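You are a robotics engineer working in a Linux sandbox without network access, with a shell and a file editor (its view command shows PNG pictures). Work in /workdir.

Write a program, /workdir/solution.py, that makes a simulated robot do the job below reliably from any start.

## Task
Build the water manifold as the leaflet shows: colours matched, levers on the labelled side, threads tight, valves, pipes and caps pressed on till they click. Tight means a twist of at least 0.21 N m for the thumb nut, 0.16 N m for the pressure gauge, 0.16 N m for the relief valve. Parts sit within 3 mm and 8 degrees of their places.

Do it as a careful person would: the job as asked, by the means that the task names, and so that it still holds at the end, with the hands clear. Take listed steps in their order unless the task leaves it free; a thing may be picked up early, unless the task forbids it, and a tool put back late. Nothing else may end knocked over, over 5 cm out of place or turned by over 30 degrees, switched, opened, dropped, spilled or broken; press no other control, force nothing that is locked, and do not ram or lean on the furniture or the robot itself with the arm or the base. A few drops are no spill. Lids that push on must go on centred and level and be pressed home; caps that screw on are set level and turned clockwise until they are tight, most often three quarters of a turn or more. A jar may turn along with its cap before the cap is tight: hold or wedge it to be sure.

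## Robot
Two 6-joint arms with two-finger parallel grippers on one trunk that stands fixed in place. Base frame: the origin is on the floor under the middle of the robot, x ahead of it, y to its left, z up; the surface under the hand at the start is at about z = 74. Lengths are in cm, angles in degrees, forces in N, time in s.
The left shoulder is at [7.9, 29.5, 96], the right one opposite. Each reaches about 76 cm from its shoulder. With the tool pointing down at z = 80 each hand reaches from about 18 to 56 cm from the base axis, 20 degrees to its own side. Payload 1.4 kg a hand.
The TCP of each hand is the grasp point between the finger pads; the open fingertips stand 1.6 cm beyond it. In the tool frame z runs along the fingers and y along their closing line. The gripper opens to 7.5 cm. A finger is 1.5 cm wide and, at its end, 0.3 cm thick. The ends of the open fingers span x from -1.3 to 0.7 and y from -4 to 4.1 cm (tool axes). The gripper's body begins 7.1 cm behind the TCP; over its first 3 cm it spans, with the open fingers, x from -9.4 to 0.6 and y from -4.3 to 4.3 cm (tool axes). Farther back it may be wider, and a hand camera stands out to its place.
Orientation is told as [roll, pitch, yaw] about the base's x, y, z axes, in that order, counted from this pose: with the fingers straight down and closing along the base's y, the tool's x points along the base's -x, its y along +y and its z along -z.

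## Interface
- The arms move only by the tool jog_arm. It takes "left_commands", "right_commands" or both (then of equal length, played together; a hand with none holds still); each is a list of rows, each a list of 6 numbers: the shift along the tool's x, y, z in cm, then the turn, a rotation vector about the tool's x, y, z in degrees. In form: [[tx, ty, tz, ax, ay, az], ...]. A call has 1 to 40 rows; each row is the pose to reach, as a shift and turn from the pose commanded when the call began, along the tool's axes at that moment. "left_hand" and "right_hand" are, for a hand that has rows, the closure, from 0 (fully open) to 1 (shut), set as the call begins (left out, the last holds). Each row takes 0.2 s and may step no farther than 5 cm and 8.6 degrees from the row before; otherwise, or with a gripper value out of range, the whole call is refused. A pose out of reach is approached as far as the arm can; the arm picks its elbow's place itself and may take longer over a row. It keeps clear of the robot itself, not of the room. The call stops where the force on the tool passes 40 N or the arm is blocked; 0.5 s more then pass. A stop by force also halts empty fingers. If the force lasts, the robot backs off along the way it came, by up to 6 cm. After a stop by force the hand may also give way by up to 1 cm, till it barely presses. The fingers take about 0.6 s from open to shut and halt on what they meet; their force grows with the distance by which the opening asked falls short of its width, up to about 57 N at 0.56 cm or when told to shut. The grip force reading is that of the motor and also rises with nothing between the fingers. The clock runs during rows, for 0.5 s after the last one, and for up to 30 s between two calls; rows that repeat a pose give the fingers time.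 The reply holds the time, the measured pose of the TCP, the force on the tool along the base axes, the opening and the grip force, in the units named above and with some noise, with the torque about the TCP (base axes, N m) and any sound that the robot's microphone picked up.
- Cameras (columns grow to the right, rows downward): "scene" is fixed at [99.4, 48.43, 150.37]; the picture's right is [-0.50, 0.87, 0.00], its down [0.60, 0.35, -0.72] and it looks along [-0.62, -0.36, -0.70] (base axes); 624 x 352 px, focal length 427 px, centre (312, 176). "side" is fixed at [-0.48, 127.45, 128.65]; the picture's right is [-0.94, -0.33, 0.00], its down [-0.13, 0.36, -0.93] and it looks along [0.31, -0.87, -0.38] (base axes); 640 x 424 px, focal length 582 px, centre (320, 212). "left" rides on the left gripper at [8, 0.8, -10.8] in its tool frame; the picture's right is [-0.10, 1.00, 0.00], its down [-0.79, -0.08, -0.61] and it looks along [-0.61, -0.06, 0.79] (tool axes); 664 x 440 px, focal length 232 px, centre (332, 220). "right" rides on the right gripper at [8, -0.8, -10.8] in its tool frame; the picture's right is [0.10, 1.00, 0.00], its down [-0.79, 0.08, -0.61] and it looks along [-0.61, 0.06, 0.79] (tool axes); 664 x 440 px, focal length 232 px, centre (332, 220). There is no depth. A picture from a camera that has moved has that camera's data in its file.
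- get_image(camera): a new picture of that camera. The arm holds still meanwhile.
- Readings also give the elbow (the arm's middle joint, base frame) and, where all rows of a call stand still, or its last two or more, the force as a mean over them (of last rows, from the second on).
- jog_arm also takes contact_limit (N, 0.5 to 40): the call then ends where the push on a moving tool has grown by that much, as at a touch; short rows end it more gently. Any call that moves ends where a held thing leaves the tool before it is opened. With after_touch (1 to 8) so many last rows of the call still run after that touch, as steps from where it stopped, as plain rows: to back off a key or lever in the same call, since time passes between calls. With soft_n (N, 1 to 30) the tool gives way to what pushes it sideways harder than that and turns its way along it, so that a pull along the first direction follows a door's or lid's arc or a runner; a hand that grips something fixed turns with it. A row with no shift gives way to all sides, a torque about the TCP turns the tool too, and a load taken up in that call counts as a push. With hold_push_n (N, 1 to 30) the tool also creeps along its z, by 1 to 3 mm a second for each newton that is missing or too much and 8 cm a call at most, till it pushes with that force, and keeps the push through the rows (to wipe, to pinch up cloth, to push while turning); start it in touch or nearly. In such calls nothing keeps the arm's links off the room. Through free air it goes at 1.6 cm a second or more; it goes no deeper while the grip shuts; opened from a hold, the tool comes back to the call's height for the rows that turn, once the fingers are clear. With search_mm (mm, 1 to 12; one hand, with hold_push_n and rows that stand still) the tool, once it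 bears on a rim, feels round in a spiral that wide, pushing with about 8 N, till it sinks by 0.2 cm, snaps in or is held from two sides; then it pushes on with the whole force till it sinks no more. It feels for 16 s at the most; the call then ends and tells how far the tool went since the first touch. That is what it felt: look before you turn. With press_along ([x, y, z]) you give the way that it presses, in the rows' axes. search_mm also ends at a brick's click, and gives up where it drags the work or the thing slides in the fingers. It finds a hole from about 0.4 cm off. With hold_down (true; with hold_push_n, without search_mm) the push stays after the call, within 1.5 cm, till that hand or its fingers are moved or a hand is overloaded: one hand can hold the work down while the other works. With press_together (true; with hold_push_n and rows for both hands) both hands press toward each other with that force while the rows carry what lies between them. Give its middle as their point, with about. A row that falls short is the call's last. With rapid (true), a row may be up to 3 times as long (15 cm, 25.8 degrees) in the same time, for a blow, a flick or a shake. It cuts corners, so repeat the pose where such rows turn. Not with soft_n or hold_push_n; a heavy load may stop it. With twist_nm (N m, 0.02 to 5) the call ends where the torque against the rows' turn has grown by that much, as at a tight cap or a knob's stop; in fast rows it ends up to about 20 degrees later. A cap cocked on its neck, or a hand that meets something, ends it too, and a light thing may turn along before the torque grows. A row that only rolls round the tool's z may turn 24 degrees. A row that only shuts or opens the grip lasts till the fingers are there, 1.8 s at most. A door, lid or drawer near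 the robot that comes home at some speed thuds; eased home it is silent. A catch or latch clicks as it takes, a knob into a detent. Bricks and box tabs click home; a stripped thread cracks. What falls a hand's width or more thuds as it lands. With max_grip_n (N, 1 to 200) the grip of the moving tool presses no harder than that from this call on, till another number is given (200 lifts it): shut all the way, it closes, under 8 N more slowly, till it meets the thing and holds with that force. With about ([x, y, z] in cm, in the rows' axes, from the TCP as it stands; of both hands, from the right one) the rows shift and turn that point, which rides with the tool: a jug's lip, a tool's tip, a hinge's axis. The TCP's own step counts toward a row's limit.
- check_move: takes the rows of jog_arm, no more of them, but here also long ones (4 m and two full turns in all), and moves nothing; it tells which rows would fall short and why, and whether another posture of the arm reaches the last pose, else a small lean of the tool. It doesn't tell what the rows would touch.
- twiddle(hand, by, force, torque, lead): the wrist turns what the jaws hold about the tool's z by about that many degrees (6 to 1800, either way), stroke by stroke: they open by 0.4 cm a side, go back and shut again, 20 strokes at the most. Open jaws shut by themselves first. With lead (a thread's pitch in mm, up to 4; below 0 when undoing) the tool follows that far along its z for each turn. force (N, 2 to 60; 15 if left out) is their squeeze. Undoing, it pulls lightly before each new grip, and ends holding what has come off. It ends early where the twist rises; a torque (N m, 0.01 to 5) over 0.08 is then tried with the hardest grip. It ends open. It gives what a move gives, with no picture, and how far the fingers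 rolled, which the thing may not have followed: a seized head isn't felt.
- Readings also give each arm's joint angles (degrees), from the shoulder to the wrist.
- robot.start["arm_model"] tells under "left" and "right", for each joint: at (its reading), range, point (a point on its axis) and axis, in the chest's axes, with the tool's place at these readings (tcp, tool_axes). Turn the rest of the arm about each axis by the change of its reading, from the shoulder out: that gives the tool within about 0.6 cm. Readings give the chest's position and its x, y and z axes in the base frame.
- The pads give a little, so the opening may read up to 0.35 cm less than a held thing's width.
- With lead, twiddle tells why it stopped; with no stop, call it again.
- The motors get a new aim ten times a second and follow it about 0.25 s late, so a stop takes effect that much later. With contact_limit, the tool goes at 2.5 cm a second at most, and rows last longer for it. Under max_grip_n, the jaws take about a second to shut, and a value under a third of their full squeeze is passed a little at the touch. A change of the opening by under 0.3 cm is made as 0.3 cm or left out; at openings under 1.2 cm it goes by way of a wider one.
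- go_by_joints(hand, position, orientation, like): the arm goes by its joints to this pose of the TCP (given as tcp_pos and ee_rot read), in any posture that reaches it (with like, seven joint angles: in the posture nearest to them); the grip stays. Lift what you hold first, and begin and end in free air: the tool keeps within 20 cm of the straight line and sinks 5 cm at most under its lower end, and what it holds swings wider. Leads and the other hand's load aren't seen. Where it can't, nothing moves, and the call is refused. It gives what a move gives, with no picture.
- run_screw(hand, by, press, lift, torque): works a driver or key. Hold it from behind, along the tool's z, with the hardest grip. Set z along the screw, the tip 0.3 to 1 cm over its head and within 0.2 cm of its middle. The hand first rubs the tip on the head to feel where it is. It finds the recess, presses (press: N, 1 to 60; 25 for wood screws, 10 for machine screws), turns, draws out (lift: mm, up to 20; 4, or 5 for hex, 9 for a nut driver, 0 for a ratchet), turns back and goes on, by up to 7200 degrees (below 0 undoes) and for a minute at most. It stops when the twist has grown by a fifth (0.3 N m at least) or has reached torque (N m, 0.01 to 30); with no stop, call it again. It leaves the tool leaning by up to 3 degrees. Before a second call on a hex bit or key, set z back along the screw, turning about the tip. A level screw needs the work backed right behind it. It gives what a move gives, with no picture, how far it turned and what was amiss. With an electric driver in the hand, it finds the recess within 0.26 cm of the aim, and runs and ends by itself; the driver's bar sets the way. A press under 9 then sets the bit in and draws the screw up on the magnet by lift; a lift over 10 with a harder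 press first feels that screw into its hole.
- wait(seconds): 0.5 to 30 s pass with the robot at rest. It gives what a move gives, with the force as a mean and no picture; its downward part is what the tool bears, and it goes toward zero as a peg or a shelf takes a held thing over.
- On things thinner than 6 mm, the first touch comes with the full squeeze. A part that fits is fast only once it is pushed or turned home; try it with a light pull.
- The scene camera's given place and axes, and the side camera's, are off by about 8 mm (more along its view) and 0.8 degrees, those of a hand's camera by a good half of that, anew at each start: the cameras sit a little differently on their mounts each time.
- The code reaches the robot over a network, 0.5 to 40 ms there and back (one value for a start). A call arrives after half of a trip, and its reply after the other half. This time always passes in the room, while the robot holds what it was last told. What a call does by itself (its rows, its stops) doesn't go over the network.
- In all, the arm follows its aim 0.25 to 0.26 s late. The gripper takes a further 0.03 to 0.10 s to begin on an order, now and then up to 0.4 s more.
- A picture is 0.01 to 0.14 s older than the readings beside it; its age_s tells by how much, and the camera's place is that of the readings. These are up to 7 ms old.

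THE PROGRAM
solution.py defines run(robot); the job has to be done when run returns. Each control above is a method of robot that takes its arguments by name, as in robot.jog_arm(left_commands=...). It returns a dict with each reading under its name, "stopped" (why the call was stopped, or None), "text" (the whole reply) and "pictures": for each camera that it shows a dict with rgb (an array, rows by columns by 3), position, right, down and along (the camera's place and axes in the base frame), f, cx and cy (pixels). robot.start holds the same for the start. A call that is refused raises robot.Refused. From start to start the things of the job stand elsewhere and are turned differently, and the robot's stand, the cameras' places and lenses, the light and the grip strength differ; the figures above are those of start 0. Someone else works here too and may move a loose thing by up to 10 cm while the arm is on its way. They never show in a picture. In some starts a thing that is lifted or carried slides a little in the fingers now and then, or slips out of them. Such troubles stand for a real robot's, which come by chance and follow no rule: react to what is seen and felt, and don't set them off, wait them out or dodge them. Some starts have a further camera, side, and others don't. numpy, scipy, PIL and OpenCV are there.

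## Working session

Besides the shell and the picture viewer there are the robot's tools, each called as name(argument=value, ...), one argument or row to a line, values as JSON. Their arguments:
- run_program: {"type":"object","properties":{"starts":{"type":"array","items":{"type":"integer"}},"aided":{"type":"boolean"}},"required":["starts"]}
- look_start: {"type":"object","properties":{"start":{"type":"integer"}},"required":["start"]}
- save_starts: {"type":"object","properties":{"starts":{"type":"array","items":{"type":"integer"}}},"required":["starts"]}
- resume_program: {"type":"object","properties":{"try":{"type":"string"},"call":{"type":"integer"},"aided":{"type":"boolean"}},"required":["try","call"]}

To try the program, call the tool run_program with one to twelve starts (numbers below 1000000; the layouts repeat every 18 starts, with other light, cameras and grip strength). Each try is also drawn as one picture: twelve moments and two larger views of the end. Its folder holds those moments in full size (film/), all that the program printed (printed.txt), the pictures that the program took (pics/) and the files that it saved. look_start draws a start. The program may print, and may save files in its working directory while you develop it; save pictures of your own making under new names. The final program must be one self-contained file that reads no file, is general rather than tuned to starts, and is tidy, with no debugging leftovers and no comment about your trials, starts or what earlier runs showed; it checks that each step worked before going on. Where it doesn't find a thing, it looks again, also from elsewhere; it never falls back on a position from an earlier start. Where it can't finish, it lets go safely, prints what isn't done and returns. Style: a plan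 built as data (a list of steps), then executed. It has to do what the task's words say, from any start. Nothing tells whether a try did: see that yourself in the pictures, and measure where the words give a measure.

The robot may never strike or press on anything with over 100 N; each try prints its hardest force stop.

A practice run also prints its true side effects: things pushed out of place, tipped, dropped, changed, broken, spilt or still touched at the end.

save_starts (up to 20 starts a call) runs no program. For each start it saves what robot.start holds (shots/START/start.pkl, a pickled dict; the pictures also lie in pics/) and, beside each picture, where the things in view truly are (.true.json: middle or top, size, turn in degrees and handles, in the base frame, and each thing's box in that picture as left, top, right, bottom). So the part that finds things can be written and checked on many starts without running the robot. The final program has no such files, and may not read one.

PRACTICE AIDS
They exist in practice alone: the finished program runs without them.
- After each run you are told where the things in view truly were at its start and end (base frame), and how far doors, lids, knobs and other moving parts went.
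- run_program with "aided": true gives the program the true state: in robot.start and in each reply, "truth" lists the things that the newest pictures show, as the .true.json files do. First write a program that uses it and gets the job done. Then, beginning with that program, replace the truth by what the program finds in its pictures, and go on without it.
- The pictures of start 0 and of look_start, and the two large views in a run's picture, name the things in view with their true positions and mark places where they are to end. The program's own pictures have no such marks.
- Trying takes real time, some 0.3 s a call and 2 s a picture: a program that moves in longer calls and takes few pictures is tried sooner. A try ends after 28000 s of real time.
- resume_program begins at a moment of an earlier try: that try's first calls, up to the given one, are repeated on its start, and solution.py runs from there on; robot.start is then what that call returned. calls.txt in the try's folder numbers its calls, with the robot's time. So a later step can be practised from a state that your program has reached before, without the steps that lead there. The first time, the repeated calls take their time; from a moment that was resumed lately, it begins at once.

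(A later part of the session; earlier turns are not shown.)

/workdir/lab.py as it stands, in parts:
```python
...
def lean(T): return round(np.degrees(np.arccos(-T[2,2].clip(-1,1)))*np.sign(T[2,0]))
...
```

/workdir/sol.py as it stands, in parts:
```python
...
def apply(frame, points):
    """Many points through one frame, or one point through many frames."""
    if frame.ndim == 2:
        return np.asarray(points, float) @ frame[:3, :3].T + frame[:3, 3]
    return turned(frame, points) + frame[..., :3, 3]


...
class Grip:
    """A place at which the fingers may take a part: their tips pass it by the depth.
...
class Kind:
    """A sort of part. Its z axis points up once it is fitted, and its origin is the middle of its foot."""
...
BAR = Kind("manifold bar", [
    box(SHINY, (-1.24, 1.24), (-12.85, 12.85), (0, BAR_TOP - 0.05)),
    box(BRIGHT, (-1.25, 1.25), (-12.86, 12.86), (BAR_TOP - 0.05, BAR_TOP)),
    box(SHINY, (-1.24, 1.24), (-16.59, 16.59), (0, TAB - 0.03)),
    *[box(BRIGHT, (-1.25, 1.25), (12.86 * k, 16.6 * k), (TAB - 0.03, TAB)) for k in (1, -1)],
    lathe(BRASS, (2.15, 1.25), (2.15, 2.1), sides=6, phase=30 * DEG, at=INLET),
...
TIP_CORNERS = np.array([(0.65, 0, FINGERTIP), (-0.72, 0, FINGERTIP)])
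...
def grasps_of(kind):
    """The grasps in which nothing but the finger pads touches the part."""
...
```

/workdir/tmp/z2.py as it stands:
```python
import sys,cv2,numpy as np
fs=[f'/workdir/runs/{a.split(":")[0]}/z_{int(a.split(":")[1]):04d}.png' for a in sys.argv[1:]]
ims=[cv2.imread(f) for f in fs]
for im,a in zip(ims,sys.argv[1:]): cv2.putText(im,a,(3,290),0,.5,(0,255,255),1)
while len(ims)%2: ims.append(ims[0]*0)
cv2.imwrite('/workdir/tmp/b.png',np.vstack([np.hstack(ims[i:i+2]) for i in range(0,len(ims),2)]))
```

```bash
cd /workdir; cat src/35_detect.py; cat tmp/r5.py
```

```text
# ---------------------------------------------------------------- finding parts

SPINS = pose(rotation=about(Z, -15 * DEG * np.arange(24)))


def lattice(step, count):
    """Level shifts on a square grid, the shortest first."""
    shifts = np.c_[tuple(combinations(*[step * np.arange(-count, count + 1)] * 2, [0]))]
    return shifts[np.argsort(dot(shifts, shifts))]


def likeness(shot, kind, frame, mask, shifts=np.zeros((1, 3))):
    """How much a picture looks like a part at a pose, for each of some shifts of it.

    Gives the agreement (1 at best), the share of the part that is in view, and its area in square cm.
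    """
    centre = apply(frame, kind.middle) + shifts.mean(0)
    points, colours, count, area = kind.face(unit(centre - shot.origin) @ frame[:3, :3])
    local = ((apply(frame, points) - shot.origin) @ shot.camera[:3, :3]).astype(np.float32)
    local = local + (shifts @ shot.camera[:3, :3]).astype(np.float32)[:, None]
    columns, rows = shot.cells(shot.centre + shot.focal * local[..., :2] / np.maximum(local[..., 2:], 0.5))
    shown = mask[rows, columns]
    odds = shot.palette.table[colours, shot.shades[rows, columns]] * shown / np.float32(255)
    seen, spill = shown[:, :count].sum(1) / max(count, 1), odds[:, count:].sum(1) / (shown[:, count:].sum(1) + 1)
    return 2 * odds[:, :count].sum(1) / max(count, 1) - seen * (1 + spill * (0.6 + spill)), seen, area


def best_shots(shots, point, count=3):
    """The few pictures that show a place best."""
    near = point + np.array([[0, 0, 0], [2, 0, 0], [-2, 0, 0], [0, 2, 0], [0, -2, 0], [0, 0, 2]])
    seen = [shot for shot in shots if shot.shows(near).sum() >= 4]
    return sorted(seen, key=lambda shot: size(point - shot.origin) ** 2 / max(shot.origin[2] - point[2], 1)
                  + 5 * (~shot.shows(near)).sum())[:count]


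def postures(kind, tumbled):
    """The ways in which a part may rest, each with its middle over the origin. Squat parts stand unless tumbled."""
    count = 90 if kind is BAR else 16
    for rest in kind.rests[:1] if kind.squat and not tumbled else kind.rests:
        level = abs(rest[2, 2]) > 0.99
        for yaw in np.arange(1 if level and not kind.keyed else count) * 2 * math.pi / count:
            yield pose(rotation=about(Z, yaw)) @ rest


def polish(shot, kind, frame, mask):
    """Slides and turns a part on its floor till the picture fits best."""
    level = abs(frame[2, 2]) > 0.99 and not kind.keyed
    for step in (0.25, 0.12):
        shifts = lattice(step, 2)
        turns = [0] if level else step / kind.reach * np.array([0, -1, 1, -2, 2])
        frames = [swing(about(Z, yaw), apply(frame, kind.middle)) @ frame for yaw in turns]
        scores = np.array([likeness(shot, kind, each, mask, shifts)[0] for each in frames])
        best, shift = np.unravel_index(scores.argmax(), scores.shape)
        frame = shifted(frames[best], shifts[shift])
    return frame


def turn_lever(shot, kind, frame, mask):
    """Turns a valve about its axis till its lever is where the picture shows it. Other parts stay as they are."""
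    if kind not in VALVES.values():
        return frame
    turns = np.arange(-60, 61, 5) * DEG
    frames = frame @ pose(rotation=about(Z, turns))
    return frames[np.argmax([likeness(shot, kind, each, mask)[0][0] for each in frames] - 0.15 * abs(turns))]


class Sighting:
    """A part as it may be seen in some pictures. Each picture's pose is a little off, so each has its own frame."""

    def __init__(self, kind, frame, shot, shots, masks):
        self.kind, self.frames = kind, {shot: polish(shot, kind, frame, masks[shot])}
        frame, shifts = self.frames[shot], lattice(0.25, 4)
        for other in best_shots(shots, apply(frame, kind.middle)):
            if other is not shot:
                scores = likeness(other, kind, frame, masks[other], shifts)[0] - 0.15 * dot(shifts, shifts)
                self.frames[other] = shifted(frame, shifts[scores.argmax()])
        self.part, self.edges = Part(kind, frame), None
        self.weigh(masks)

    def weigh(self, masks):
        agreement, seen, area = np.array([np.hstack(likeness(shot, self.kind, frame, masks[shot]))
                                          for shot, frame in self.frames.items()]).T
        self.share = agreement.sum() / max(seen.sum(), 0.8, 0.5 * len(seen))
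        self.worth = max(self.share, 0) * area.mean() * (1 if self.edges is None else 0.2 + 0.8 * self.edges)
        self.worth *= 0.75 if self.kind.propped(self.part.frame) else 1 if self.part.frame[2, 2] > 0.9 else 0.9
        if self.kind.squat:
            centres = np.array([apply(frame, self.kind.middle)[:2] for frame in self.frames.values()])
            distance = np.mean([size(shot.origin - self.part.centre) for shot in self.frames])
            self.worth /= 1 + centres.var(0).sum() / (0.025 * distance) ** 2

    def trace(self, masks, others):
        """Fits the part to its edges in each picture and notes how many of them are where they should be."""
        fits = {shot: refine([shot], self.kind.solids, frame, rest_spread(self.kind, frame, up=0.2), others, (3, 1.5))
                for shot, frame in self.frames.items()}
        self.edges = sum(fit.hits for fit in fits.values()) / (1 + sum(fit.total for fit in fits.values()))
        self.frames = {shot: fit.frame for shot, fit in fits.items()}
        self.part.frame = self.frames[best_shots(self.frames, self.part.centre)[0] if len(fits) > 1 else next(iter(fits))]
        self.weigh(masks)


def proposals(shots, kind, places, masks, tumbled):
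    """Likely sightings of a part with its middle over some of these places."""
    found, frames = [], list(postures(kind, tumbled))
    tiles = np.unique(np.floor(places[:, :2] / 6), axis=0, return_inverse=True)[1].ravel()
    for tile in np.unique(tiles):
        shifts = places[tiles == tile]
        for shot in best_shots(shots, shifts.mean(0) + Z, 2):
            scores = np.array([likeness(shot, kind, frame, masks[shot], shifts)[0] for frame in frames])
            for _ in range(4):
                best, shift = np.unravel_index(scores.argmax(), scores.shape)
                if scores[best, shift] < 0.1:
                    break
                found.append(Sighting(kind, shifted(frames[best], shifts[shift]), shot, shots, masks))
                alike = np.array([frame[:3, 2] @ frames[best][:3, 2] > 0.5 and (frame[:3, 0] @ frames[best][:3, 0] > 0.3
                                                                               or not kind.keyed) for frame in frames])
                scores[np.ix_(alike, np.linalg.norm(shifts - shifts[shift], axis=1) < 1.8)] = -1
    return found


def propped_proposals(shots, kind, places, masks, others):
    """Likely sightings of a part that leans on something, in pictures taken from all round some places."""
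    found, shifts = [], np.vstack([places, places + 0.6 * Z])
    frames = [pose(rotation=about(Z, yaw * DEG)) @ kind.resting(tilt, spin) for tilt in range(15, 180, 15)
              for spin in range(0, 360, 30 if kind.keyed else 360) for yaw in range(0, 360, 20)]
    scores = np.array([sum(likeness(shot, kind, frame, masks[shot], shifts)[0] for shot in shots) for frame in frames])
    for best in np.argsort(-scores.max(1))[:12]:
        frame = shifted(frames[best], shifts[scores[best].argmax()])
        spread = carried(spreads(10, 10, 0.3, 0.3), apply(frame, kind.middle), frame[:3, 3])
        found.append(Sighting(kind, refine(shots, kind.solids, frame, spread, others, (8, 5, 3)).frame, shots[1], shots, masks))
    return found


def hints(shots, masks, colour, places):
    """Which places of a level grid have this colour somewhere above them."""
    best = 0
    for height in (1.0, 2.2, 3.6):
        points = places + Z * height
        shown = np.array([shot.shows(points, masks[shot]) & (np.linalg.norm(points - shot.origin, axis=-1) < 45)
                          for shot in shots])
        odds = np.array([shot.odds_at(colour, shot.project(points)) for shot in shots])
        best = np.maximum(best, (odds * shown).sum(0) / np.maximum(shown.sum(0), 1))
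    return best > 0.35


def overlap(first, second):
    """Whether two parts' solids run deep into each other."""
    if size(first.centre - second.centre) > first.kind.reach + second.kind.reach:
        return False
    for a, b in ((first, second), (second, first)):
        points = apply(inverse(b.frame) @ a.frame, np.vstack([a.kind.skin, a.kind.middle]))
        if min(solid.distance(points).min() for solid in b.kind.solids) < -0.55:
            return True
    return False


def find_parts(shots, scene, area, tumbled, propped=None):
    """Looks for the missing parts in the area that some places span. One kind may be sought in any pose at all."""
    cell, known, wanted = 0.45, scene.parts, scene.missing()
    places = np.stack(np.meshgrid(*(np.arange(area[:, k].min() - 1, area[:, k].max() + 1, cell) for k in (0, 1)), [0],
                                  indexing="ij"), -1)[:, :, 0]
    places[..., 2] = scene.floor(places)
    others = [part.body for part in known] + scene.leaflet + [scene.beam]
    masks = {shot: shot.open * (1 - shot.cover(others)) for shot in shots}
    colours = {kind: {solid.colour for solid in kind.solids} - {SHINY} for kind in wanted}
    apart = {colour: cell * ndimage.distance_transform_edt(~hints(shots, masks, colour, places))
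             for colour in set().union(*colours.values())}
    candidates = []
    for kind in wanted:
        distances = np.sort([apart[colour] for colour in colours[kind]], axis=0)
        near = (distances[0] < 0.5) & (distances[:2].max(0) < kind.reach - 0.3)
        if kind is BAR:
            near = (apart[BRIGHT] < 0.4) & (apart[COPPER] < 5)
        candidates += proposals(shots, kind, places[near], masks, tumbled)
        if kind is propped and near.any():
            candidates += propped_proposals(shots, kind, places[near], masks, others)
    found = []
    while candidates := [each for each in candidates if each.share > 0.25]:
        best = max(candidates, key=lambda each: each.worth)
        part = best.part
        if sum(each.kind is part.kind for each in found) >= wanted[part.kind] or any(
                overlap(part, other) for other in [*known, *found]):
            candidates.remove(best)
            continue
        if best.edges is None:
            best.trace(masks, [each.body for each in [*known, *found]])
            continue
        candidates.remove(best)
        log('  found', part.kind.name, part.centre, part.frame[2, 2].round(2), round(best.share, 2), round(best.edges, 2))
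        for shot in shots:
            masks[shot] = masks[shot] * (1 - shot.cover([(part.kind.solids, best.frames.get(shot, part.frame))]))
        for each in candidates:
            if size(each.part.centre - part.centre) < each.kind.reach + part.kind.reach + 4:
                each.weigh(masks)
        part.edges, part.unsure = best.edges, best.edges < 0.5 or tumbled and part.kind.squat
        found.append(part)
    return found


def clear_view(shot, scene, part):
    """The pixels of a picture in which nothing can stand before a part."""
    nearer = [other.body for other in scene.parts
              if size(other.centre - shot.origin) < size(part.centre - shot.origin) - 1]
    return shot.open * (1 - shot.cover(nearer + [scene.beam] * int(shot.origin[0] < part.centre[0])))


def track(shots, scene, part, slack=1.2, edges=0.6):
    """Corrects a resting part's pose by close pictures. Gives whether it is there, or None if it is out of view.

    Where its colours do not show, as in the fingers' shade, this share of its edges has to.
    """
    kind, others = part.kind, [scene.beam, *scene.bodies(part)]
    mask, shifts = clear_view(shots[-1], scene, part), lattice(slack / 5, 5)
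    agreement, seen, _ = likeness(shots[-1], kind, part.frame, mask, shifts)
    if seen[0] < 0.5:
        return None
    found = polish(shots[-1], kind, shifted(part.frame, shifts[(agreement - 0.1 * dot(shifts, shifts)).argmax()]), mask)
    good = []
    for frame in (part.frame, found):
        fit = refine(shots, kind.solids, frame, rest_spread(kind, frame, up=0.3), others, (5, 3, 2, 1.5))
        agreement, seen, _ = likeness(shots[-1], kind, fit.frame, mask)
        log('  track', kind.name, (agreement[0] / max(seen[0], 0.5)).round(2), round(fit.share, 2), fit.hits, tw(part.frame, fit.frame)) if size(part.centre - shots[-1].origin) < 23 and slack != 1.0 else 0
        if fit.share > (0.35 if agreement[0] > 0.2 * seen[0] else edges):
            good.append((fit.share + 0.5 * agreement[0], fit.frame))
    if good:
        frame = max(good, key=lambda each: each[0])[1]
        part.frame = pose(frame[:3, 3], (part.frame if part.mounted else frame)[:3, :3])
    return bool(good)


def second_thought(shot, scene, part):
    """Gives a part another colour or turns it round if a close picture fits that better. Tells if it did."""
    kind, frame = part.kind, part.frame
    if kind.squat or kind.propped(frame):
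        return False
    family = next((list(kinds.values()) for kinds in (VALVES, PIPES) if kind in kinds.values()), [kind])
    if abs(frame[2, 2]) < 0.5:
        frames = [frame, frame @ swing(about(X, math.pi), kind.middle) if kind.keyed
                  else swing(about(Z, math.pi), part.centre) @ frame]
    else:
        frames = frame @ SPINS if kind.keyed else [frame]
    mask = clear_view(shot, scene, part)
    rivals = [(other, each if kind.keyed else polish(shot, other, each, mask)) for other in family for each in frames]
    scores = np.array([likeness(shot, other, each, mask)[0][0] + likeness(shot, LEVERS.get(other, other), each, mask)[0][0]
                       for other, each in rivals]) / 2
    log('  rivals', scores.reshape(len(family), -1).max(1), scores.reshape(len(family), -1)[family.index(kind)][:4]) if len(scores) > 1 else 0
    if scores.max() < max(scores[family.index(kind) * len(frames)] + 0.1, 0.3):
        return False
    part.kind, part.frame = rivals[scores.argmax()]
    return True


def rest_spread(kind, frame, across=0.4, up=0.12):
    """How far a resting part may be from a rough pose."""
    upright = abs(frame[2, 2]) > 0.99
    spin = 2 if kind is BAR else 12
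    spread = spreads(4 if kind.propped(frame) else 0.3, 0.01 if upright and not kind.keyed else spin, across, up)
    return carried(spread, apply(frame, kind.middle), frame[:3, 3])


import sys; sys.path.insert(0,'tmp')
from p4 import *
lab._LOG[0]=sys.stdout
for run in sorted(glob.glob('runs/03[12]_start*'),key=lambda r:int(r.split('start')[-1])%18):
    job=first(run); sc=job.scene; goal=sc.plate@job.place_for(PLAN[1][0]); out=[]
    for a in job.arms:
        best=[]
        for L in (0,-10,-20,-30,-35,-40,-45):
            m=-9
            for spin in (0,180):
                t=goal@tool_pose((0,0,3.7+1),spin*DEG,L*DEG*(1 if spin==0 else -1))
                m=max(m,min(a.margin(t),a.margin(shifted(t,4*Z)))/DEG)
            best.append(round(m))
        out.append(best)
    print(run[5:],int(run.split('start')[-1])%18,out)
```

View /workdir/tmp/b.png

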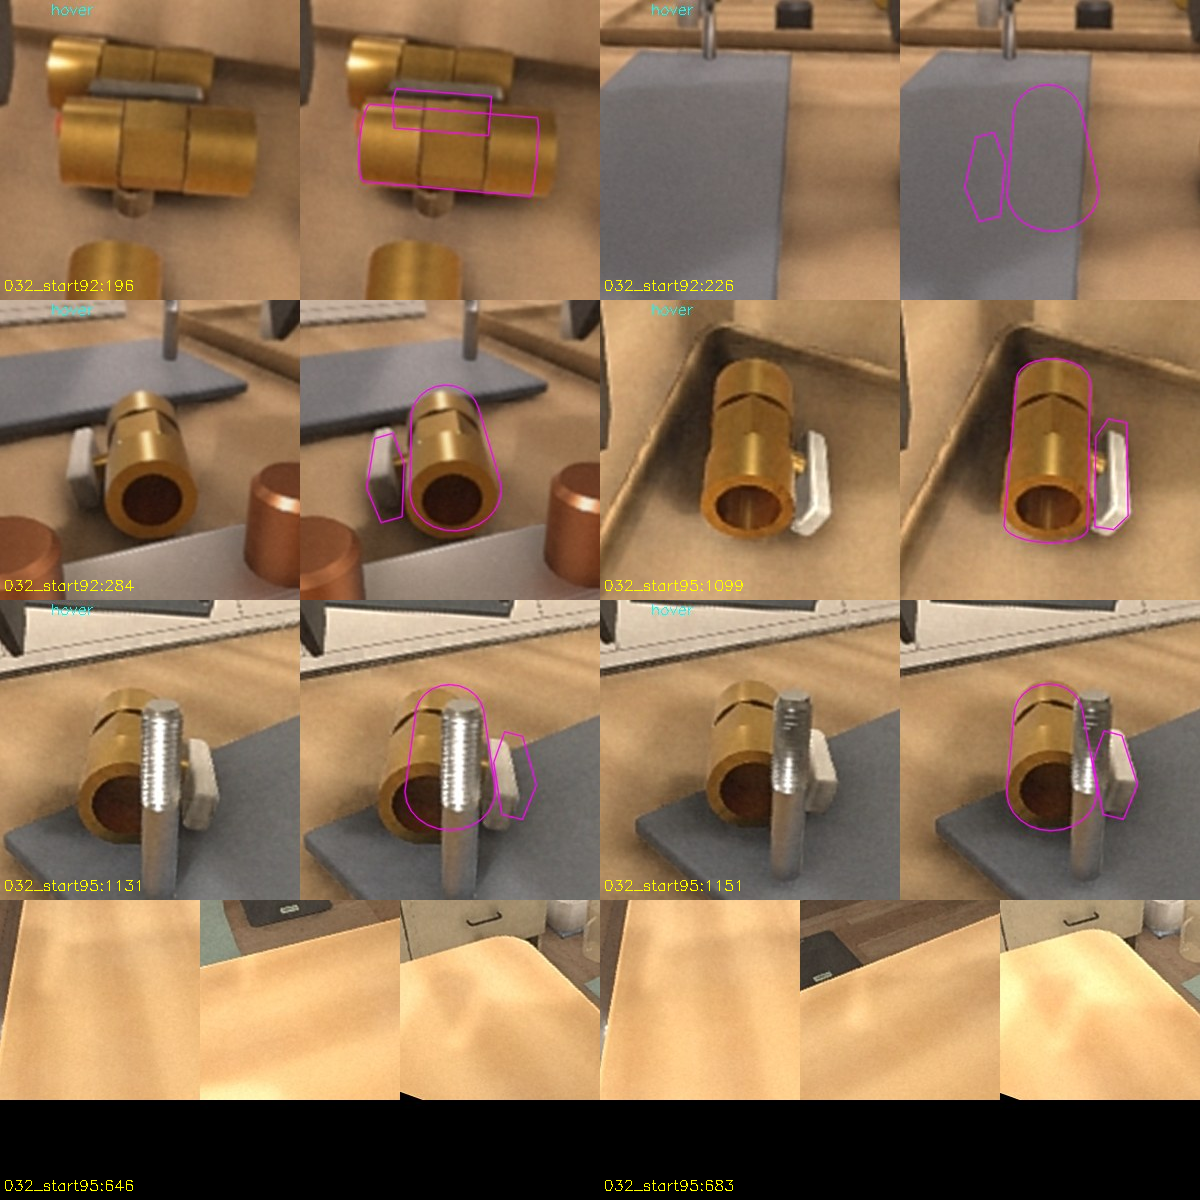

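```bash
cd /workdir; ls runs/032_start92/ | grep -E "^ck_" | tr '\n' ' '; W=170 ./lg 032_start92 425 460 "grep -v -E 'step|sink'"; W=170 ./lg 032_start92 1360 1385 "grep -v -E 'step|sink'"; ./py tmp/z2.py 032_start92:456 032_start92:1383; cat > tmp/s1.py <<'E'
from lab import *
for h,d in [(3.7,.65),(3.8,.6),(3.9,.6),(3.9,.5),(4.0,.6),(4.0,.5),(3.8,.5)]:
    k=Kind('b',BAR.solids,[Grip(h,5.97,d,(0,),leans=(0,45))],keyed=True)
    print(h,d,[lean(g.frame) for g in grasps_of(k)],[round(apply(g.frame,TIP_CORNERS)[:,2].min(),2) for g in grasps_of(k)][:3])
E
./py tmp/s1.py
```

```text
ck_1007.pkl ck_1085.pkl ck_1120.pkl ck_1169.pkl ck_119.pkl ck_1192.pkl ck_1237.pkl ck_1339.pkl ck_1360.pkl ck_1412.pkl ck_1452.pkl ck_146.pkl ck_1481.pkl ck_1562.pkl ck_1588.pkl ck_1639.pkl ck_179.pkl ck_226.pkl ck_284.pkl ck_403.pkl ck_430.pkl ck_479.pkl ck_601.pkl ck_628.pkl ck_674.pkl ck_718.pkl ck_722.pkl ck_820.pkl ck_847.pkl ck_882.pkl ck_899.pkl ck_937.pkl ck_978.pkl ck_996.pkl [425] DROP test cap [40.71 -11.07 77.72] tilt 13
[428] TROUBLE drop 1 test cap the test cap slipped out of the right hand 
[430] checkpoint == drop 1 test cap sim 605.8
[447] found test cap [40.35 -6.8 75.27] 1.0 0.9 0.83
[447] survey 5 missing [] trays {1: array([1.5 , -7.25, 32. ]), -1: array([-0. , -3.75, -32.5 ])}
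[456] found test cap [40.52 -6.54 75.27] 1.0 0.87 0.81
[456] examined test cap [40.52 -6.54 75.27] tilt 0 0.81 TRUE [39.4, -6.5, 75.1] tilt 180
[456] carry test cap [40.52 -6.54 75.27] 1.0 l w2.66 20>20
[460] track test cap 0.98 0.9 46 [-0. -0.01 -0. -0.03 -0.18 0.07]
[460] track test cap 0.98 0.9 46 [-0.01 -0.01 -0. -0.03 -0.18 0.07]
[1360] checkpoint == drop 6 test cap sim 1876.8
[1374] found test cap [47.19 -10.01 75.3 ] 1.0 0.85 0.95
[1374] survey 4 missing [] trays {1: array([1.5 , -7.25, 32. ]), -1: array([-0. , -3.75, -32.5 ])}
[1383] found test cap [47.28 -9.93 75.36] 1.0 0.88 0.79
[1383] examined test cap [47.28 -9.93 75.36] tilt 0 0.79 TRUE [46.1, -10.2, 75.1] tilt 180
[1383] carry test cap [47.28 -9.93 75.36] 1.0 l w2.66 20>20
3.7 0.65 [-15, -10, -5, 0, 5, 10, 15, 20, 25, 30, 35, 40] [np.float64(2.84), np.float64(2.9), np.float64(2.97)]
3.8 0.6 [-30, -25, -20, -15, -10, -5, 0, 5, 10, 15, 20, 25, 30, 35, 40, 45] [np.float64(2.83), np.float64(2.88), np.float64(2.93)]
3.9 0.6 [-45, -40, -35, -30, -25, -20, -15, -10, -5, 0, 5, 10, 15, 20, 25, 30, 35, 40, 45] [np.float64(2.84), np.float64(2.86), np.float64(2.89)]
3.9 0.5 [-45, -40, -35, -30, -25, -20, -15, -10, -5, 0, 5, 10, 15, 20, 25, 30, 35, 40, 45] [np.float64(2.91), np.float64(2.94), np.float64(2.97)]
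4.0 0.6 [-45, -40, -35, -30, -25, -20, -15, -10, -5, 0, 5, 10, 15, 20, 25, 30, 35, 40, 45] [np.float64(2.94), np.float64(2.96), np.float64(2.99)]
4.0 0.5 [-45, -40, -35, -30, -25, -20, -15, -10, -5, 0, 5, 10, 15, 20, 25, 30, 35, 40, 45] [np.float64(3.01), np.float64(3.04), np.float64(3.07)]
3.8 0.5 [-35, -30, -25, -20, -15, -10, -5, 0, 5, 10, 15, 20, 25, 30, 35, 40, 45] [np.float64(2.87), np.float64(2.92), np.float64(2.97)]
```

```bash
cd /workdir; cat src/30_vision.py; cat src/45_scene.py
```

```text
# ---------------------------------------------------------------- pictures

class Palette:
    """Tells colours apart in one camera's pictures, with the wooden table as the reference."""

    LEVELS = 56
    STEPS = np.round(np.sqrt(np.arange(256) / 255) * (LEVELS - 1)).astype(np.int32)

    def __init__(self, wood):
        self.wood = unit(wood)
        values = 255 * np.linspace(0, 1, self.LEVELS) ** 2
        logs = np.log(np.c_[tuple(combinations(values, values, values))] + 6) - np.log(wood + 6)
        logs[:, 1:] -= logs[:, :1]
        density = np.zeros((COLOURS, len(logs)))
        for colour, weight, *numbers in SHADES:
            root = np.zeros((3, 3))
            root[np.tril_indices(3)] = numbers[3:]
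            apart = (logs - numbers[:3]) @ np.linalg.inv(root).T
            density[colour] += weight / root.diagonal().prod() * (1 + dot(apart, apart) / 12) ** -7.5
        density[WOOD] *= 4
        second, first = np.sort(density, axis=0)[-2:]
        rival = np.where(density == first, second, first)
        self.table = np.round(255 * density / (density + 0.3 * rival + 0.02)).astype(np.uint8)
        self.table[SHINY] = 128
        self.table[POLISHED] = np.maximum(self.table[BRASS], self.table[[BLACK, BRIGHT]].max(0) // 2)

    def index(self, rgb):
        steps = self.STEPS[cv2.GaussianBlur(rgb, (0, 0), 0.6)]
        return (steps[..., 0] * self.LEVELS + steps[..., 1]) * self.LEVELS + steps[..., 2]


class Shot:
    """A hand camera's picture with the pose from which it was taken."""

    NEAR = 2.0

    def __init__(self, picture, camera, palette, hand=(), told=None):
        self.rgb = np.ascontiguousarray(picture["rgb"], np.uint8)
        self.focal, self.centre = picture["f"], np.array([picture["cx"], picture["cy"]])
        self.extent = np.array(self.rgb.shape[1::-1])
        self.camera, self.palette, self.hand, self.told = camera, palette, list(hand), told
        self.shades = palette.index(self.rgb) if palette else None
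        self.open = cv2.erode(1 - self.cover(self.fingers()), np.ones((5, 5)), borderValue=0)

    def odds(self, colour):
        """For each pixel, from 0 to 1, how well it goes with a colour."""
        return self.palette.table[colour][self.shades] / np.float32(255)

    def odds_at(self, colours, pixels):
        columns, rows = self.cells(pixels)
        return self.palette.table[colours, self.shades[rows, columns]] / np.float32(255)

    def cells(self, pixels):
        return (np.clip(pixels[..., k], 0, self.extent[k] - 1).astype(np.int32) for k in (0, 1))

    def shows(self, points, mask=None):
        """Which points lie in the picture, clear of the hand."""
        columns, rows = self.cells(self.project(points))
        return (self.depth(points) > self.NEAR) & ((self.open if mask is None else mask)[rows, columns] > 0)

    def cover(self, bodies):
        """The picture's pixels that some (solids, pose) pairs would fill."""
        mask = np.zeros(self.rgb.shape[:2], np.uint8)
        for solids, frame in bodies:
            for solid in solids:
                corners = self.ahead(apply(frame, solid.corners))
                if len(corners):
                    hull = cv2.convexHull(np.round(4 * self.project(corners) - 2).astype(np.int32))
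                    cv2.fillConvexPoly(mask, hull, 1, shift=2)
        return mask

    def depth(self, points):
        return (points - self.origin) @ self.camera[:3, 2]

    def ahead(self, corners):
        """The corners of that piece of a convex solid which lies well before the camera."""
        depth = self.depth(corners) - self.NEAR
        front, back = combinations(np.flatnonzero(depth > 0), np.flatnonzero(depth <= 0))
        shares = depth[front] / (depth[front] - depth[back])
        return np.vstack([corners[depth > 0], corners[front] + shares[:, None] * (corners[back] - corners[front])])

    @property
    def origin(self):
        return self.camera[:3, 3]

    def fingers(self):
        return [(solids, self.camera @ frame) for solids, frame in self.hand]

    def project(self, points):
        local = (np.asarray(points) - self.origin) @ self.camera[:3, :3]
        return self.centre + self.focal * local[..., :2] / np.maximum(local[..., 2:], 0.5)

    def rays(self, pixels):
        flat = (np.asarray(pixels, float) - self.centre) / self.focal
        return unit(np.concatenate([flat, np.ones(flat.shape[:-1] + (1,))], -1) @ self.camera[:3, :3].T)

    def at_height(self, pixels, height):
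        rays = self.rays(pixels)
        return self.origin + rays * (height - self.origin[2]) / np.minimum(rays[..., 2:], -1e-3)

    def inside(self, pixels, border=2):
        return ((pixels > border) & (pixels < self.extent - border)).all(-1)

    @staticmethod
    def sample(image, pixels):
        """The image's values at a two-dimensional array of pixels."""
        grid = (pixels - 0.5).astype(np.float32)
        return cv2.remap(image.astype(np.float32, copy=False), grid, None, cv2.INTER_LINEAR, borderMode=cv2.BORDER_REPLICATE)


def wood_colour(shots):
    """The usual colour of the table before the robot."""
    points = np.c_[tuple(combinations(np.arange(24, 52, 0.5), np.arange(-45, 45, 0.5), [TABLE]))]
    rgb = np.vstack([shot.sample(shot.rgb, shot.project(points[shot.shows(points)])[None])[0] for shot in shots])
    return np.median(rgb[rgb[:, 0] >= min(1.3, np.median(rgb[:, 0] / (rgb[:, 2] + 1))) * rgb[:, 2]], 0)


def outline(shot, solids, frame, others, spacing):
    """Points on a thing's visible colour edges: place on the thing, pixel, normal, colours inside and outside."""
    points, normals = [np.zeros((0, 3))], [np.zeros((0, 2))]
    for solid in solids:
        corners = shot.ahead(apply(frame, solid.corners))
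        if not len(corners):
            continue
        hull = cv2.convexHull(shot.project(corners).astype(np.float32), returnPoints=False)[:, 0]
        ring = corners[np.r_[hull, hull[0]]]
        steps, depths = np.diff(shot.project(ring), axis=0), shot.depth(ring)
        run = np.r_[0, np.cumsum(np.linalg.norm(steps, axis=1))]
        along = np.arange(spacing / 2, run[-1], spacing)
        side = np.searchsorted(run, along) - 1
        share = (along - run[side]) / (run[side + 1] - run[side])
        share = share * depths[side] / (share * depths[side] + (1 - share) * depths[side + 1])
        points.append(ring[side] + share[:, None] * (ring[side + 1] - ring[side]))
        normals.append(unit(steps[side] @ [[0, -1], [1, 0]]))
    points, normals = np.vstack(points), np.vstack(normals)
    pixels = shot.project(points)
    keep = shot.inside(pixels, 4) & (shot.depth(points) > shot.NEAR + 0.5)
    points, pixels, normals = points[keep], pixels[keep], normals[keep]
    count = len(points)
    rays = shot.rays(np.vstack([pixels - 0.4 * normals, pixels + 0.8 * normals, pixels + 3 * normals,
                                pixels - 3 * normals]))
    own_depth, own = cast([(solids, frame)], shot.origin, rays[:2 * count])
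    other_depth, other = cast(others, shot.origin, rays)
    distance = np.linalg.norm(points - shot.origin, axis=1)
    outer = np.where(own_depth[count:] < other_depth[count:2 * count], own[count:], other[count:2 * count])
    keep = (own_depth[:count] < distance + 0.3) & (own_depth[count:] > distance - 0.3) & (outer != own[:count])
    keep &= own[:count] != SHINY
    keep &= (other_depth.reshape(4, -1) > distance).all(0) & (own_depth[:count] > distance - 1.5)
    return apply(inverse(frame), points[keep]), pixels[keep], normals[keep], own[:count][keep], outer[keep]


def find_edges(shot, pixels, normals, inner, outer, reach):
    """How far along each normal the picture turns from the inner colour to the outer; NaN where it does not."""
    offsets = np.arange(-reach - 3, reach + 3.01, 0.5)
    lines = pixels[:, None] + offsets[None, :, None] * normals[:, None]
    rows = np.arange(len(pixels))
    rgb = ndimage.gaussian_filter1d(shot.sample(shot.rgb, lines), 1.2, axis=1)
    chance = ndimage.uniform_filter1d(shot.odds_at(inner[:, None], lines), 4, axis=1)
    fits = np.roll(chance, 4, 1) * (1 - np.roll(chance, -3, 1))
    step = np.roll(rgb, -4, 1) - np.roll(rgb, 4, 1)
    step[inner == GREY] = shot.palette.wood * shot.palette.wood.sum() - 1  # blind to the plate's dark, warm sides
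    slope = np.maximum((np.gradient(rgb, axis=1) * unit(step)).sum(-1), 0)
    peaks = (slope >= np.roll(slope, 1, 1)) & (slope > np.roll(slope, -1, 1)) & (abs(offsets) <= reach)
    score = peaks * fits * np.minimum(slope / (0.03 * rgb.max(-1) + 2), 1.5) * shot.inside(lines, 3)
    best = (score * (1 - 0.4 * (offsets / reach) ** 2)).argmax(1).clip(1, len(offsets) - 2)
    before, peak, after = slope[rows, best - 1], slope[rows, best], slope[rows, best + 1]
    found = offsets[best] + 0.25 * (before - after) / np.minimum(before - 2 * peak + after, -1e-6)
    return np.where(score[rows, best] > 0.12, found, np.nan)


@dataclass
class Fit:
    frame: np.ndarray
    information: np.ndarray
    hits: int
    total: int

    @property
    def share(self):
        return self.hits / max(self.total, 1)


def refine(shots, solids, frame, spread, others=(), reaches=(6, 4, 2.5, 1.5), spacing=2.0):
    """Fits a thing's pose to its edges. The spread is the covariance of the twist from the given pose."""
    prior, stiffness = frame, np.linalg.inv(spread + 1e-10 * np.eye(6))
    information, hits, total = np.zeros((6, 6)), 0, 0
    for reach in reaches:
        marks, total = [], 0
        for shot in shots:
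            points, pixels, normals, inner, outer = outline(shot, solids, frame, [*others, *shot.fingers()], spacing)
            total += len(points)
            if len(points):
                offsets = find_edges(shot, pixels, normals, inner, outer, reach)
                good = np.isfinite(offsets)
                marks.append((shot, points[good], (pixels + offsets[:, None] * normals)[good], normals[good]))
        if sum(len(mark[1]) for mark in marks) < 8:
            return Fit(frame, np.zeros((6, 6)), 0, total)
        for scale in max(reach / 4, 0.4) * np.array([3, 1.5, 1, 1]):
            misses, slopes = map(np.concatenate, zip(*(edge_misses(frame, *mark) for mark in marks)))
            weights = 1 / (1 + (misses / scale) ** 2) ** 2 / scale ** 2 * min(spacing / 6, 1)
            information = slopes.T @ (slopes * weights[:, None])
            pull = slopes.T @ (weights * misses) + stiffness @ twist_between(frame, prior)
            frame = nudged(frame, np.linalg.solve(information + stiffness, pull))
        hits = int((abs(misses) < 0.8).sum())
    return Fit(frame, information, hits, total)


def edge_misses(frame, shot, points, pixels, normals):
    """How far the found edges lie from the model's, in pixels, and how a twist of the thing changes that."""
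    world = apply(frame, points)
    local = (world - shot.origin) @ shot.camera[:3, :3]
    flat = local[:, :2] / local[:, 2:]
    push = shot.focal / local[:, 2:] * np.c_[normals, -(normals * flat).sum(1)] @ shot.camera[:3, :3].T
    misses = ((pixels - shot.centre - shot.focal * flat) * normals).sum(1)
    return misses, np.c_[np.cross(world - frame[:3, 3], push), push]


def carried(covariance, start, end):
    """A twist's covariance about one point, told about another."""
    change = np.eye(6)
    change[3:, :3] = np.cross(np.eye(3), end - start).T
    return change @ covariance @ change.T


def spreads(tilt, spin, across, up):
    return np.diag([tilt * DEG, tilt * DEG, spin * DEG, across, across, up]) ** 2


# ---------------------------------------------------------------- what stands on the table

@dataclass(eq=False)
class Part:
    kind: Kind
    frame: np.ndarray
    mounted: bool = False
    clicked: bool = False
    unsure: bool = False
    edges: float = 1.0

    @property
    def centre(self):
        return apply(self.frame, self.kind.middle)

    @property
    def body(self):
        return self.kind.solids, self.frame


class Obstacles:
    """A floor and some (solids, pose) pairs, ready for tests of clearance."""

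    def __init__(self, bodies, floor=TABLE):
        self.planes, self.boxes, self.floor = [], [], floor
        for solids, frame in bodies:
            for solid in solids:
                corners = apply(frame, solid.corners)
                self.planes.append(solid.planes @ inverse(frame))
                self.boxes.append([corners.min(0), corners.max(0)])
        self.boxes = np.array(self.boxes).reshape(-1, 2, 3)

    def gap(self, spheres, enough=1.5):
        """The least distance from some balls to any obstacle, up to what is enough."""
        centres, radii = spheres[:, :3], spheres[:, 3]
        least = min(enough, (centres[:, 2] - radii).min() - self.floor)
        low, high = centres - (radii + enough)[:, None], centres + (radii + enough)[:, None]
        for k in np.flatnonzero((self.boxes[:, 0] < high.max(0)).all(1) & (self.boxes[:, 1] > low.min(0)).all(1)):
            near = np.flatnonzero(low[:, 2] < self.boxes[k, 1, 2])
            near = near[(low[near] < self.boxes[k, 1]).all(1) & (high[near] > self.boxes[k, 0]).all(1)]
            if len(near):
                planes = self.planes[k]
                least = min(least, ((centres[near] @ planes[:, :3].T + planes[:, 3]).max(1) - radii[near]).min())
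        return least


OWN_BODY = Obstacles([(KEPT_OUT, np.eye(4))], floor=0.0)


def placed(frames, spheres):
    """Balls given in a frame's axes, for one frame or for many."""
    frames = frames.reshape(-1, 4, 4)
    centres = spheres[:, :3] @ frames[:, :3, :3].swapaxes(1, 2) + frames[:, None, :3, 3]
    return np.c_[centres.reshape(-1, 3), np.tile(spheres[:, 3], len(frames))]


class Scene:
    """All that is known to stand on the table."""

    def __init__(self):
        self.plate, self.trunk, self.leaflet, self.trays, self.parts = None, np.eye(4), [], {}, []
        self.surveyed, self.leaflet_seen = False, False

    @property
    def beam(self):
        """The robot's body as it may hide things from a camera."""
        return TRUNK, shifted(self.trunk, (0.8, 0, 0.4))

    def way_up(self, tool):
        """The way, 1 cm high, on which the fingers leave a pose and come to it. It slants near the robot's beam."""
        out = self.trunk[:3, 0] - tool[:3, 1] * (tool[:3, 1] @ self.trunk[:3, 0])
        return Z + out * [0.6, 0.6, 0] * (apply(inverse(self.trunk), tool[:3, 3])[0] < BEAM_FRONT + 3.5)

    def missing(self):
        """How many parts of each kind are not known to be anywhere."""
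        counts = {kind: count - sum(part.kind is kind for part in self.parts) for kind, count in STOCK.items()}
        return {kind: count for kind, count in counts.items() if count > 0}

    def forget(self, part):
        self.parts = [other for other in self.parts if other is not part]

    def ground(self, part):
        """Raises a loose part that was measured too low, so that it rests on its floor."""
        lowest = apply(part.frame, part.kind.corners)[:, 2].min()
        part.frame = shifted(part.frame, Z * max(self.floor(part.centre[None])[0] - lowest, 0))

    def move_plate(self, frame):
        for part in self.parts:
            if part.mounted:
                part.frame = frame @ inverse(self.plate) @ part.frame
        self.plate = frame

    def fixtures(self):
        found = [] if self.plate is None else [(PLATE + STUDS, self.plate)]
        return found + self.leaflet + [(TRAY + PEGS[side], frame) for side, frame in self.trays.items()]

    def bodies(self, *skip):
        return [part.body for part in self.parts if part not in skip]

    def obstacles(self, *skip, wary=False):
        """What may be in the way. A wary move also keeps over all that could stand unseen on the table."""
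        unseen = [(UNSEEN, np.eye(4))] if wary or not self.surveyed else []
        return Obstacles([(TRUNK, self.trunk), *unseen, *self.fixtures(), *self.bodies(*skip)])

    def floor(self, places):
        """The height of what a loose thing would stand on."""
        height = np.full(places.shape[:-1], TABLE)
        stands = [(self.plate, PLATE_WIDTH, PLATE_LENGTH, PLATE_TOP),
                  *[(frame, TRAY_LENGTH, TRAY_WIDTH, TRAY_FLOOR) for frame in self.trays.values()]]
        for frame, length, width, top in stands:
            local = (places[..., :2] - frame[:2, 3]) @ frame[:2, :2]
            height[(abs(local) < [length / 2, width / 2]).all(-1)] = TABLE + top
        return height
```

View /workdir/tmp/b.png

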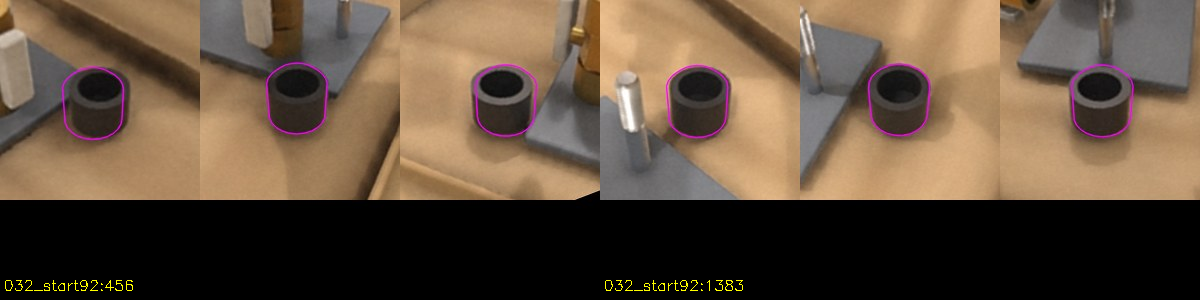

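```bash
cd /workdir; for f in runs/0[23]*/dbg.txt; do grep -H "examined" $f | grep -E "cap|nut|spacer|gauge" | sed 's/runs.//; s/.dbg.txt//' | cut -c1-150; done | head -70
```

```text
030_start54:[162]   examined thumb nut [29.19 38.32 75.1 ] tilt 0 TRUE [30.1, 38.1, 75.2] tilt 0
030_start54:[239]   examined test cap [ 43.25 -19.36  75.5 ] tilt 0 TRUE [41.3, -20.3, 75.5] tilt 0
030_start54:[317]   examined pressure gauge [ 31.46 -23.46  76.37] tilt 63 
030_start54:[353]   examined pressure gauge [43.37 -4.46 77.18] tilt 0 
030_start54:[438]   examined thumb nut [37.83  4.79 75.34] tilt 90 TRUE [36.8, 3.9, 75.3] tilt 90
030_start54:[479]   examined thumb nut [ 38.68 -29.6   75.09] tilt 180 TRUE [36.1, -30.3, 75.2] tilt 180
030_start54:[518]   examined thumb nut [36.44 17.81 75.3 ] tilt 90 TRUE [36.3, 17.3, 75.3] tilt 90
030_start54:[560]   examined thumb nut [35.01 33.08 75.25] tilt 0 TRUE [35.9, 32.6, 75.5] tilt 47
030_start54:[650]   examined test cap [33.23  4.84 75.24] tilt 90 TRUE [32.5, 4.4, 75.3] tilt 90
030_start54:[693]   examined spacer sleeve [34.95 41.32 75.35] tilt 90 TRUE [36.0, 40.8, 75.4] tilt 90
030_start54:[732]   examined spacer sleeve [38.2   4.8  75.01] tilt 90 TRUE [37.4, 4.1, 75.0] tilt 90
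030_start54:[768]   examined spacer sleeve [35.52 33.26 75.47] tilt 0 TRUE [36.2, 32.8, 75.5] tilt 0
030_start54:[847]   examined test cap [ 41.78 -24.14  75.46] tilt 0 TRUE [39.6, -25.0, 75.5] tilt 0
030_start54:[1092]   examined test cap [40.18 -5.   75.08] tilt 0 TRUE [38.9, -5.8, 75.1] tilt 0
030_start58:[161]   examined thumb nut [29.24 33.89 75.14] tilt 0 TRUE [32.1, 34.0, 75.2] tilt 0
030_start58:[231]   examined test cap [ 34.81 -23.69  75.53] tilt 0 TRUE [31.3, -23.9, 75.5] tilt 0
030_start58:[302]   examined pressure gauge [ 24.79 -31.74  76.9 ] tilt 0 
030_start58:[381]   examined thumb nut [29.02 -4.24 74.8 ] tilt 180 
030_start58:[421]   examined thumb nut [31.58 -5.25 75.32] tilt 90 TRUE [30.2, -5.3, 75.2] tilt 51
030_start58:[458]   examined thumb nut [32.61  7.78 75.78] tilt 180 TRUE [32.3, 7.8, 75.7] tilt 0
030_start58:[495]   examined thumb nut [32.98  7.37 76.11] tilt 90 TRUE [32.7, 7.2, 76.2] tilt 90
030_start58:[535]   examined thumb nut [32.    8.36 75.75] tilt 0 TRUE [32.0, 8.0, 76.0] tilt 47
030_start58:[613]   examined test cap [ 33.77 -29.38  75.57] tilt 0 TRUE [29.6, -29.4, 75.5] tilt 0
030_start58:[685]   examined spacer sleeve [16.5  30.27 75.56] tilt 0 TRUE [19.0, 31.8, 75.5] tilt 0
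030_start58:[764]   examined test cap [29.16  3.92 75.12] tilt 0 TRUE [28.6, 4.1, 75.5] tilt 131
030_start58:[799]   examined test cap [29.35  3.83 75.18] tilt 180 TRUE [28.6, 4.1, 75.5] tilt 131
030_start58:[835]   examined test cap [29.27  3.93 75.08] tilt 0 TRUE [28.6, 4.1, 75.5] tilt 131
030_start58:[1091]   examined test cap [26.59 -6.39 75.19] tilt 0 TRUE [25.1, -6.0, 75.1] tilt 0
030_start65:[158]   examined thumb nut [32.78 36.11 75.32] tilt 46 TRUE [33.8, 36.4, 75.2] tilt 0
030_start65:[199]   examined thumb nut [38.04 39.8  75.17] tilt 0 TRUE [39.3, 39.8, 75.2] tilt 0
030_start65:[283]   examined test cap [ 46.5  -20.02  75.35] tilt 180 TRUE [45.8, -20.2, 75.5] tilt 0
030_start65:[323]   examined test cap [31.91  3.36 75.36] tilt 90 TRUE [32.0, 3.5, 75.4] tilt 90
030_start65:[361]   examined test cap [31.03 -7.79 74.8 ] tilt 180 TRUE [30.7, -7.6, 75.1] tilt 0
030_start65:[431]   examined test cap [31.53  3.6  75.34] tilt 90 TRUE [31.6, 3.7, 75.4] tilt 90
030_start65:[475]   examined test cap [30.9  -7.84 75.1 ] tilt 0 TRUE [30.5, -7.6, 75.1] tilt 0
030_start65:[547]   examined pressure gauge [ 34.19 -18.58  76.81] tilt 0 
030_start65:[633]   examined thumb nut [44.86 -2.53 75.18] tilt 46 TRUE [44.7, -2.8, 75.1] tilt 45
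030_start65:[693]   examined test cap [46.21  9.34 76.09] tilt 180 TRUE [46.4, 8.9, 76.0] tilt 180
030_start65:[731]   examined test cap [30.42  7.86 75.33] tilt 90 TRUE [30.6, 8.1, 75.4] tilt 90
030_start65:[771]   examined test cap [39.99 28.1  75.63] tilt 90 TRUE [40.8, 28.0, 75.8] tilt 90
030_start65:[810]   examined test cap [30.22  8.33 75.02] tilt 0 TRUE [30.4, 8.6, 75.1] tilt 0
030_start65:[883]   examined spacer sleeve [34.1  47.22 75.5 ] tilt 0 TRUE [35.6, 47.5, 75.5] tilt 0
030_start65:[963]   examined test cap [41.59  0.79 75.31] tilt 0 
030_start65:[1244]   examined test cap [41.62 -7.74 75.34] tilt 90 TRUE [41.3, -7.6, 75.4] tilt 90
030_start65:[1274]   examined test cap [41.4  -7.23 75.4 ] tilt 90 TRUE [41.3, -7.6, 75.4] tilt 90
030_start65:[1322]   examined test cap [39.88 28.14 75.68] tilt 90 TRUE [40.7, 28.1, 75.8] tilt 90
030_start65:[1374]   examined test cap [42.2  28.14 75.45] tilt 0 TRUE [43.1, 28.0, 75.5] tilt 0
030_start69:[738]   examined thumb nut [28.33 -6.65 74.69] tilt 0 TRUE [28.2, -7.0, 74.8] tilt 0
032_start92:[456]   examined test cap [40.52 -6.54 75.27] tilt 0  0.81 TRUE [39.4, -6.5, 75.1] tilt 180
032_start92:[500]   examined test cap [ 35.05 -16.26  75.72] tilt 90  0.59 TRUE [33.4, -15.3, 75.7] tilt 88
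032_start92:[568]   examined test cap [35.68 17.55 75.31] tilt 0  0.97 
032_start92:[651]   examined pressure gauge [ 35.67 -10.03  77.17] tilt 146 propped 0.7 
032_start92:[697]   examined pressure gauge [ 35.73 -14.66  76.63] tilt 180  0.72 
032_start92:[745]   examined pressure gauge [ 40.57 -18.29  76.66] tilt 180  0.73 
032_start92:[785]   examined pressure gauge [41.59  6.56 77.04] tilt 90  0.68 
032_start92:[1215]   examined spacer sleeve [36.67 43.03 75.39] tilt 90  0.94 TRUE [38.4, 43.6, 75.4] tilt 90
032_start92:[1260]   examined spacer sleeve [32.75 45.37 75.4 ] tilt 90  0.95 TRUE [34.8, 46.1, 75.4] tilt 90
032_start92:[1305]   examined spacer sleeve [41.2  25.14 76.  ] tilt 0  0.83 TRUE [42.0, 25.5, 76.0] tilt 0
032_start92:[1383]   examined test cap [47.28 -9.93 75.36] tilt 0  0.79 TRUE [46.1, -10.2, 75.1] tilt 180
032_start92:[1434]   examined test cap [ 32.59 -12.58  75.09] tilt 0  0.86 TRUE [31.3, -11.9, 75.1] tilt 0
032_start92:[1462]   examined test cap [ 32.61 -12.59  75.07] tilt 0  0.86 TRUE [31.3, -11.9, 75.1] tilt 0
032_start92:[1491]   examined test cap [ 47.7 -34.7  75.4] tilt 0  1.0 TRUE [45.2, -35.0, 75.5] tilt 0
032_start92:[1614]   examined thumb nut [36.   23.83 74.76] tilt 180  0.89 TRUE [36.7, 24.6, 74.8] tilt 180
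032_start92:[1662]   examined thumb nut [33.5  28.38 75.68] tilt 88  0.45 TRUE [34.3, 29.3, 76.2] tilt 180
032_start92:[1704]   examined thumb nut [34.24 33.49 75.17] tilt 180  0.88 TRUE [35.7, 34.1, 75.2] tilt 180
032_start94:[1938]   examined test cap [ 45.44 -43.34  75.63] tilt 0  0.8 TRUE [21.5, -40.2, 75.5] tilt 0
032_start95:[597]   examined thumb nut [24.06 58.75 74.91] tilt 180  0.95 TRUE [23.6, 56.5, 74.8] tilt 180
032_start95:[700]   examined thumb nut [23.88 57.53 74.87] tilt 180  0.94 TRUE [23.5, 55.3, 74.8] tilt 180
032_start95:[735]   examined thumb nut [28.   10.89 75.33] tilt 90  0.86 TRUE [27.8, 8.8, 75.3] tilt 90
032_start95:[776]   examined thumb nut [32.04 10.81 76.17] tilt 90  0.56 TRUE [32.0, 9.0, 76.0] tilt 47
```

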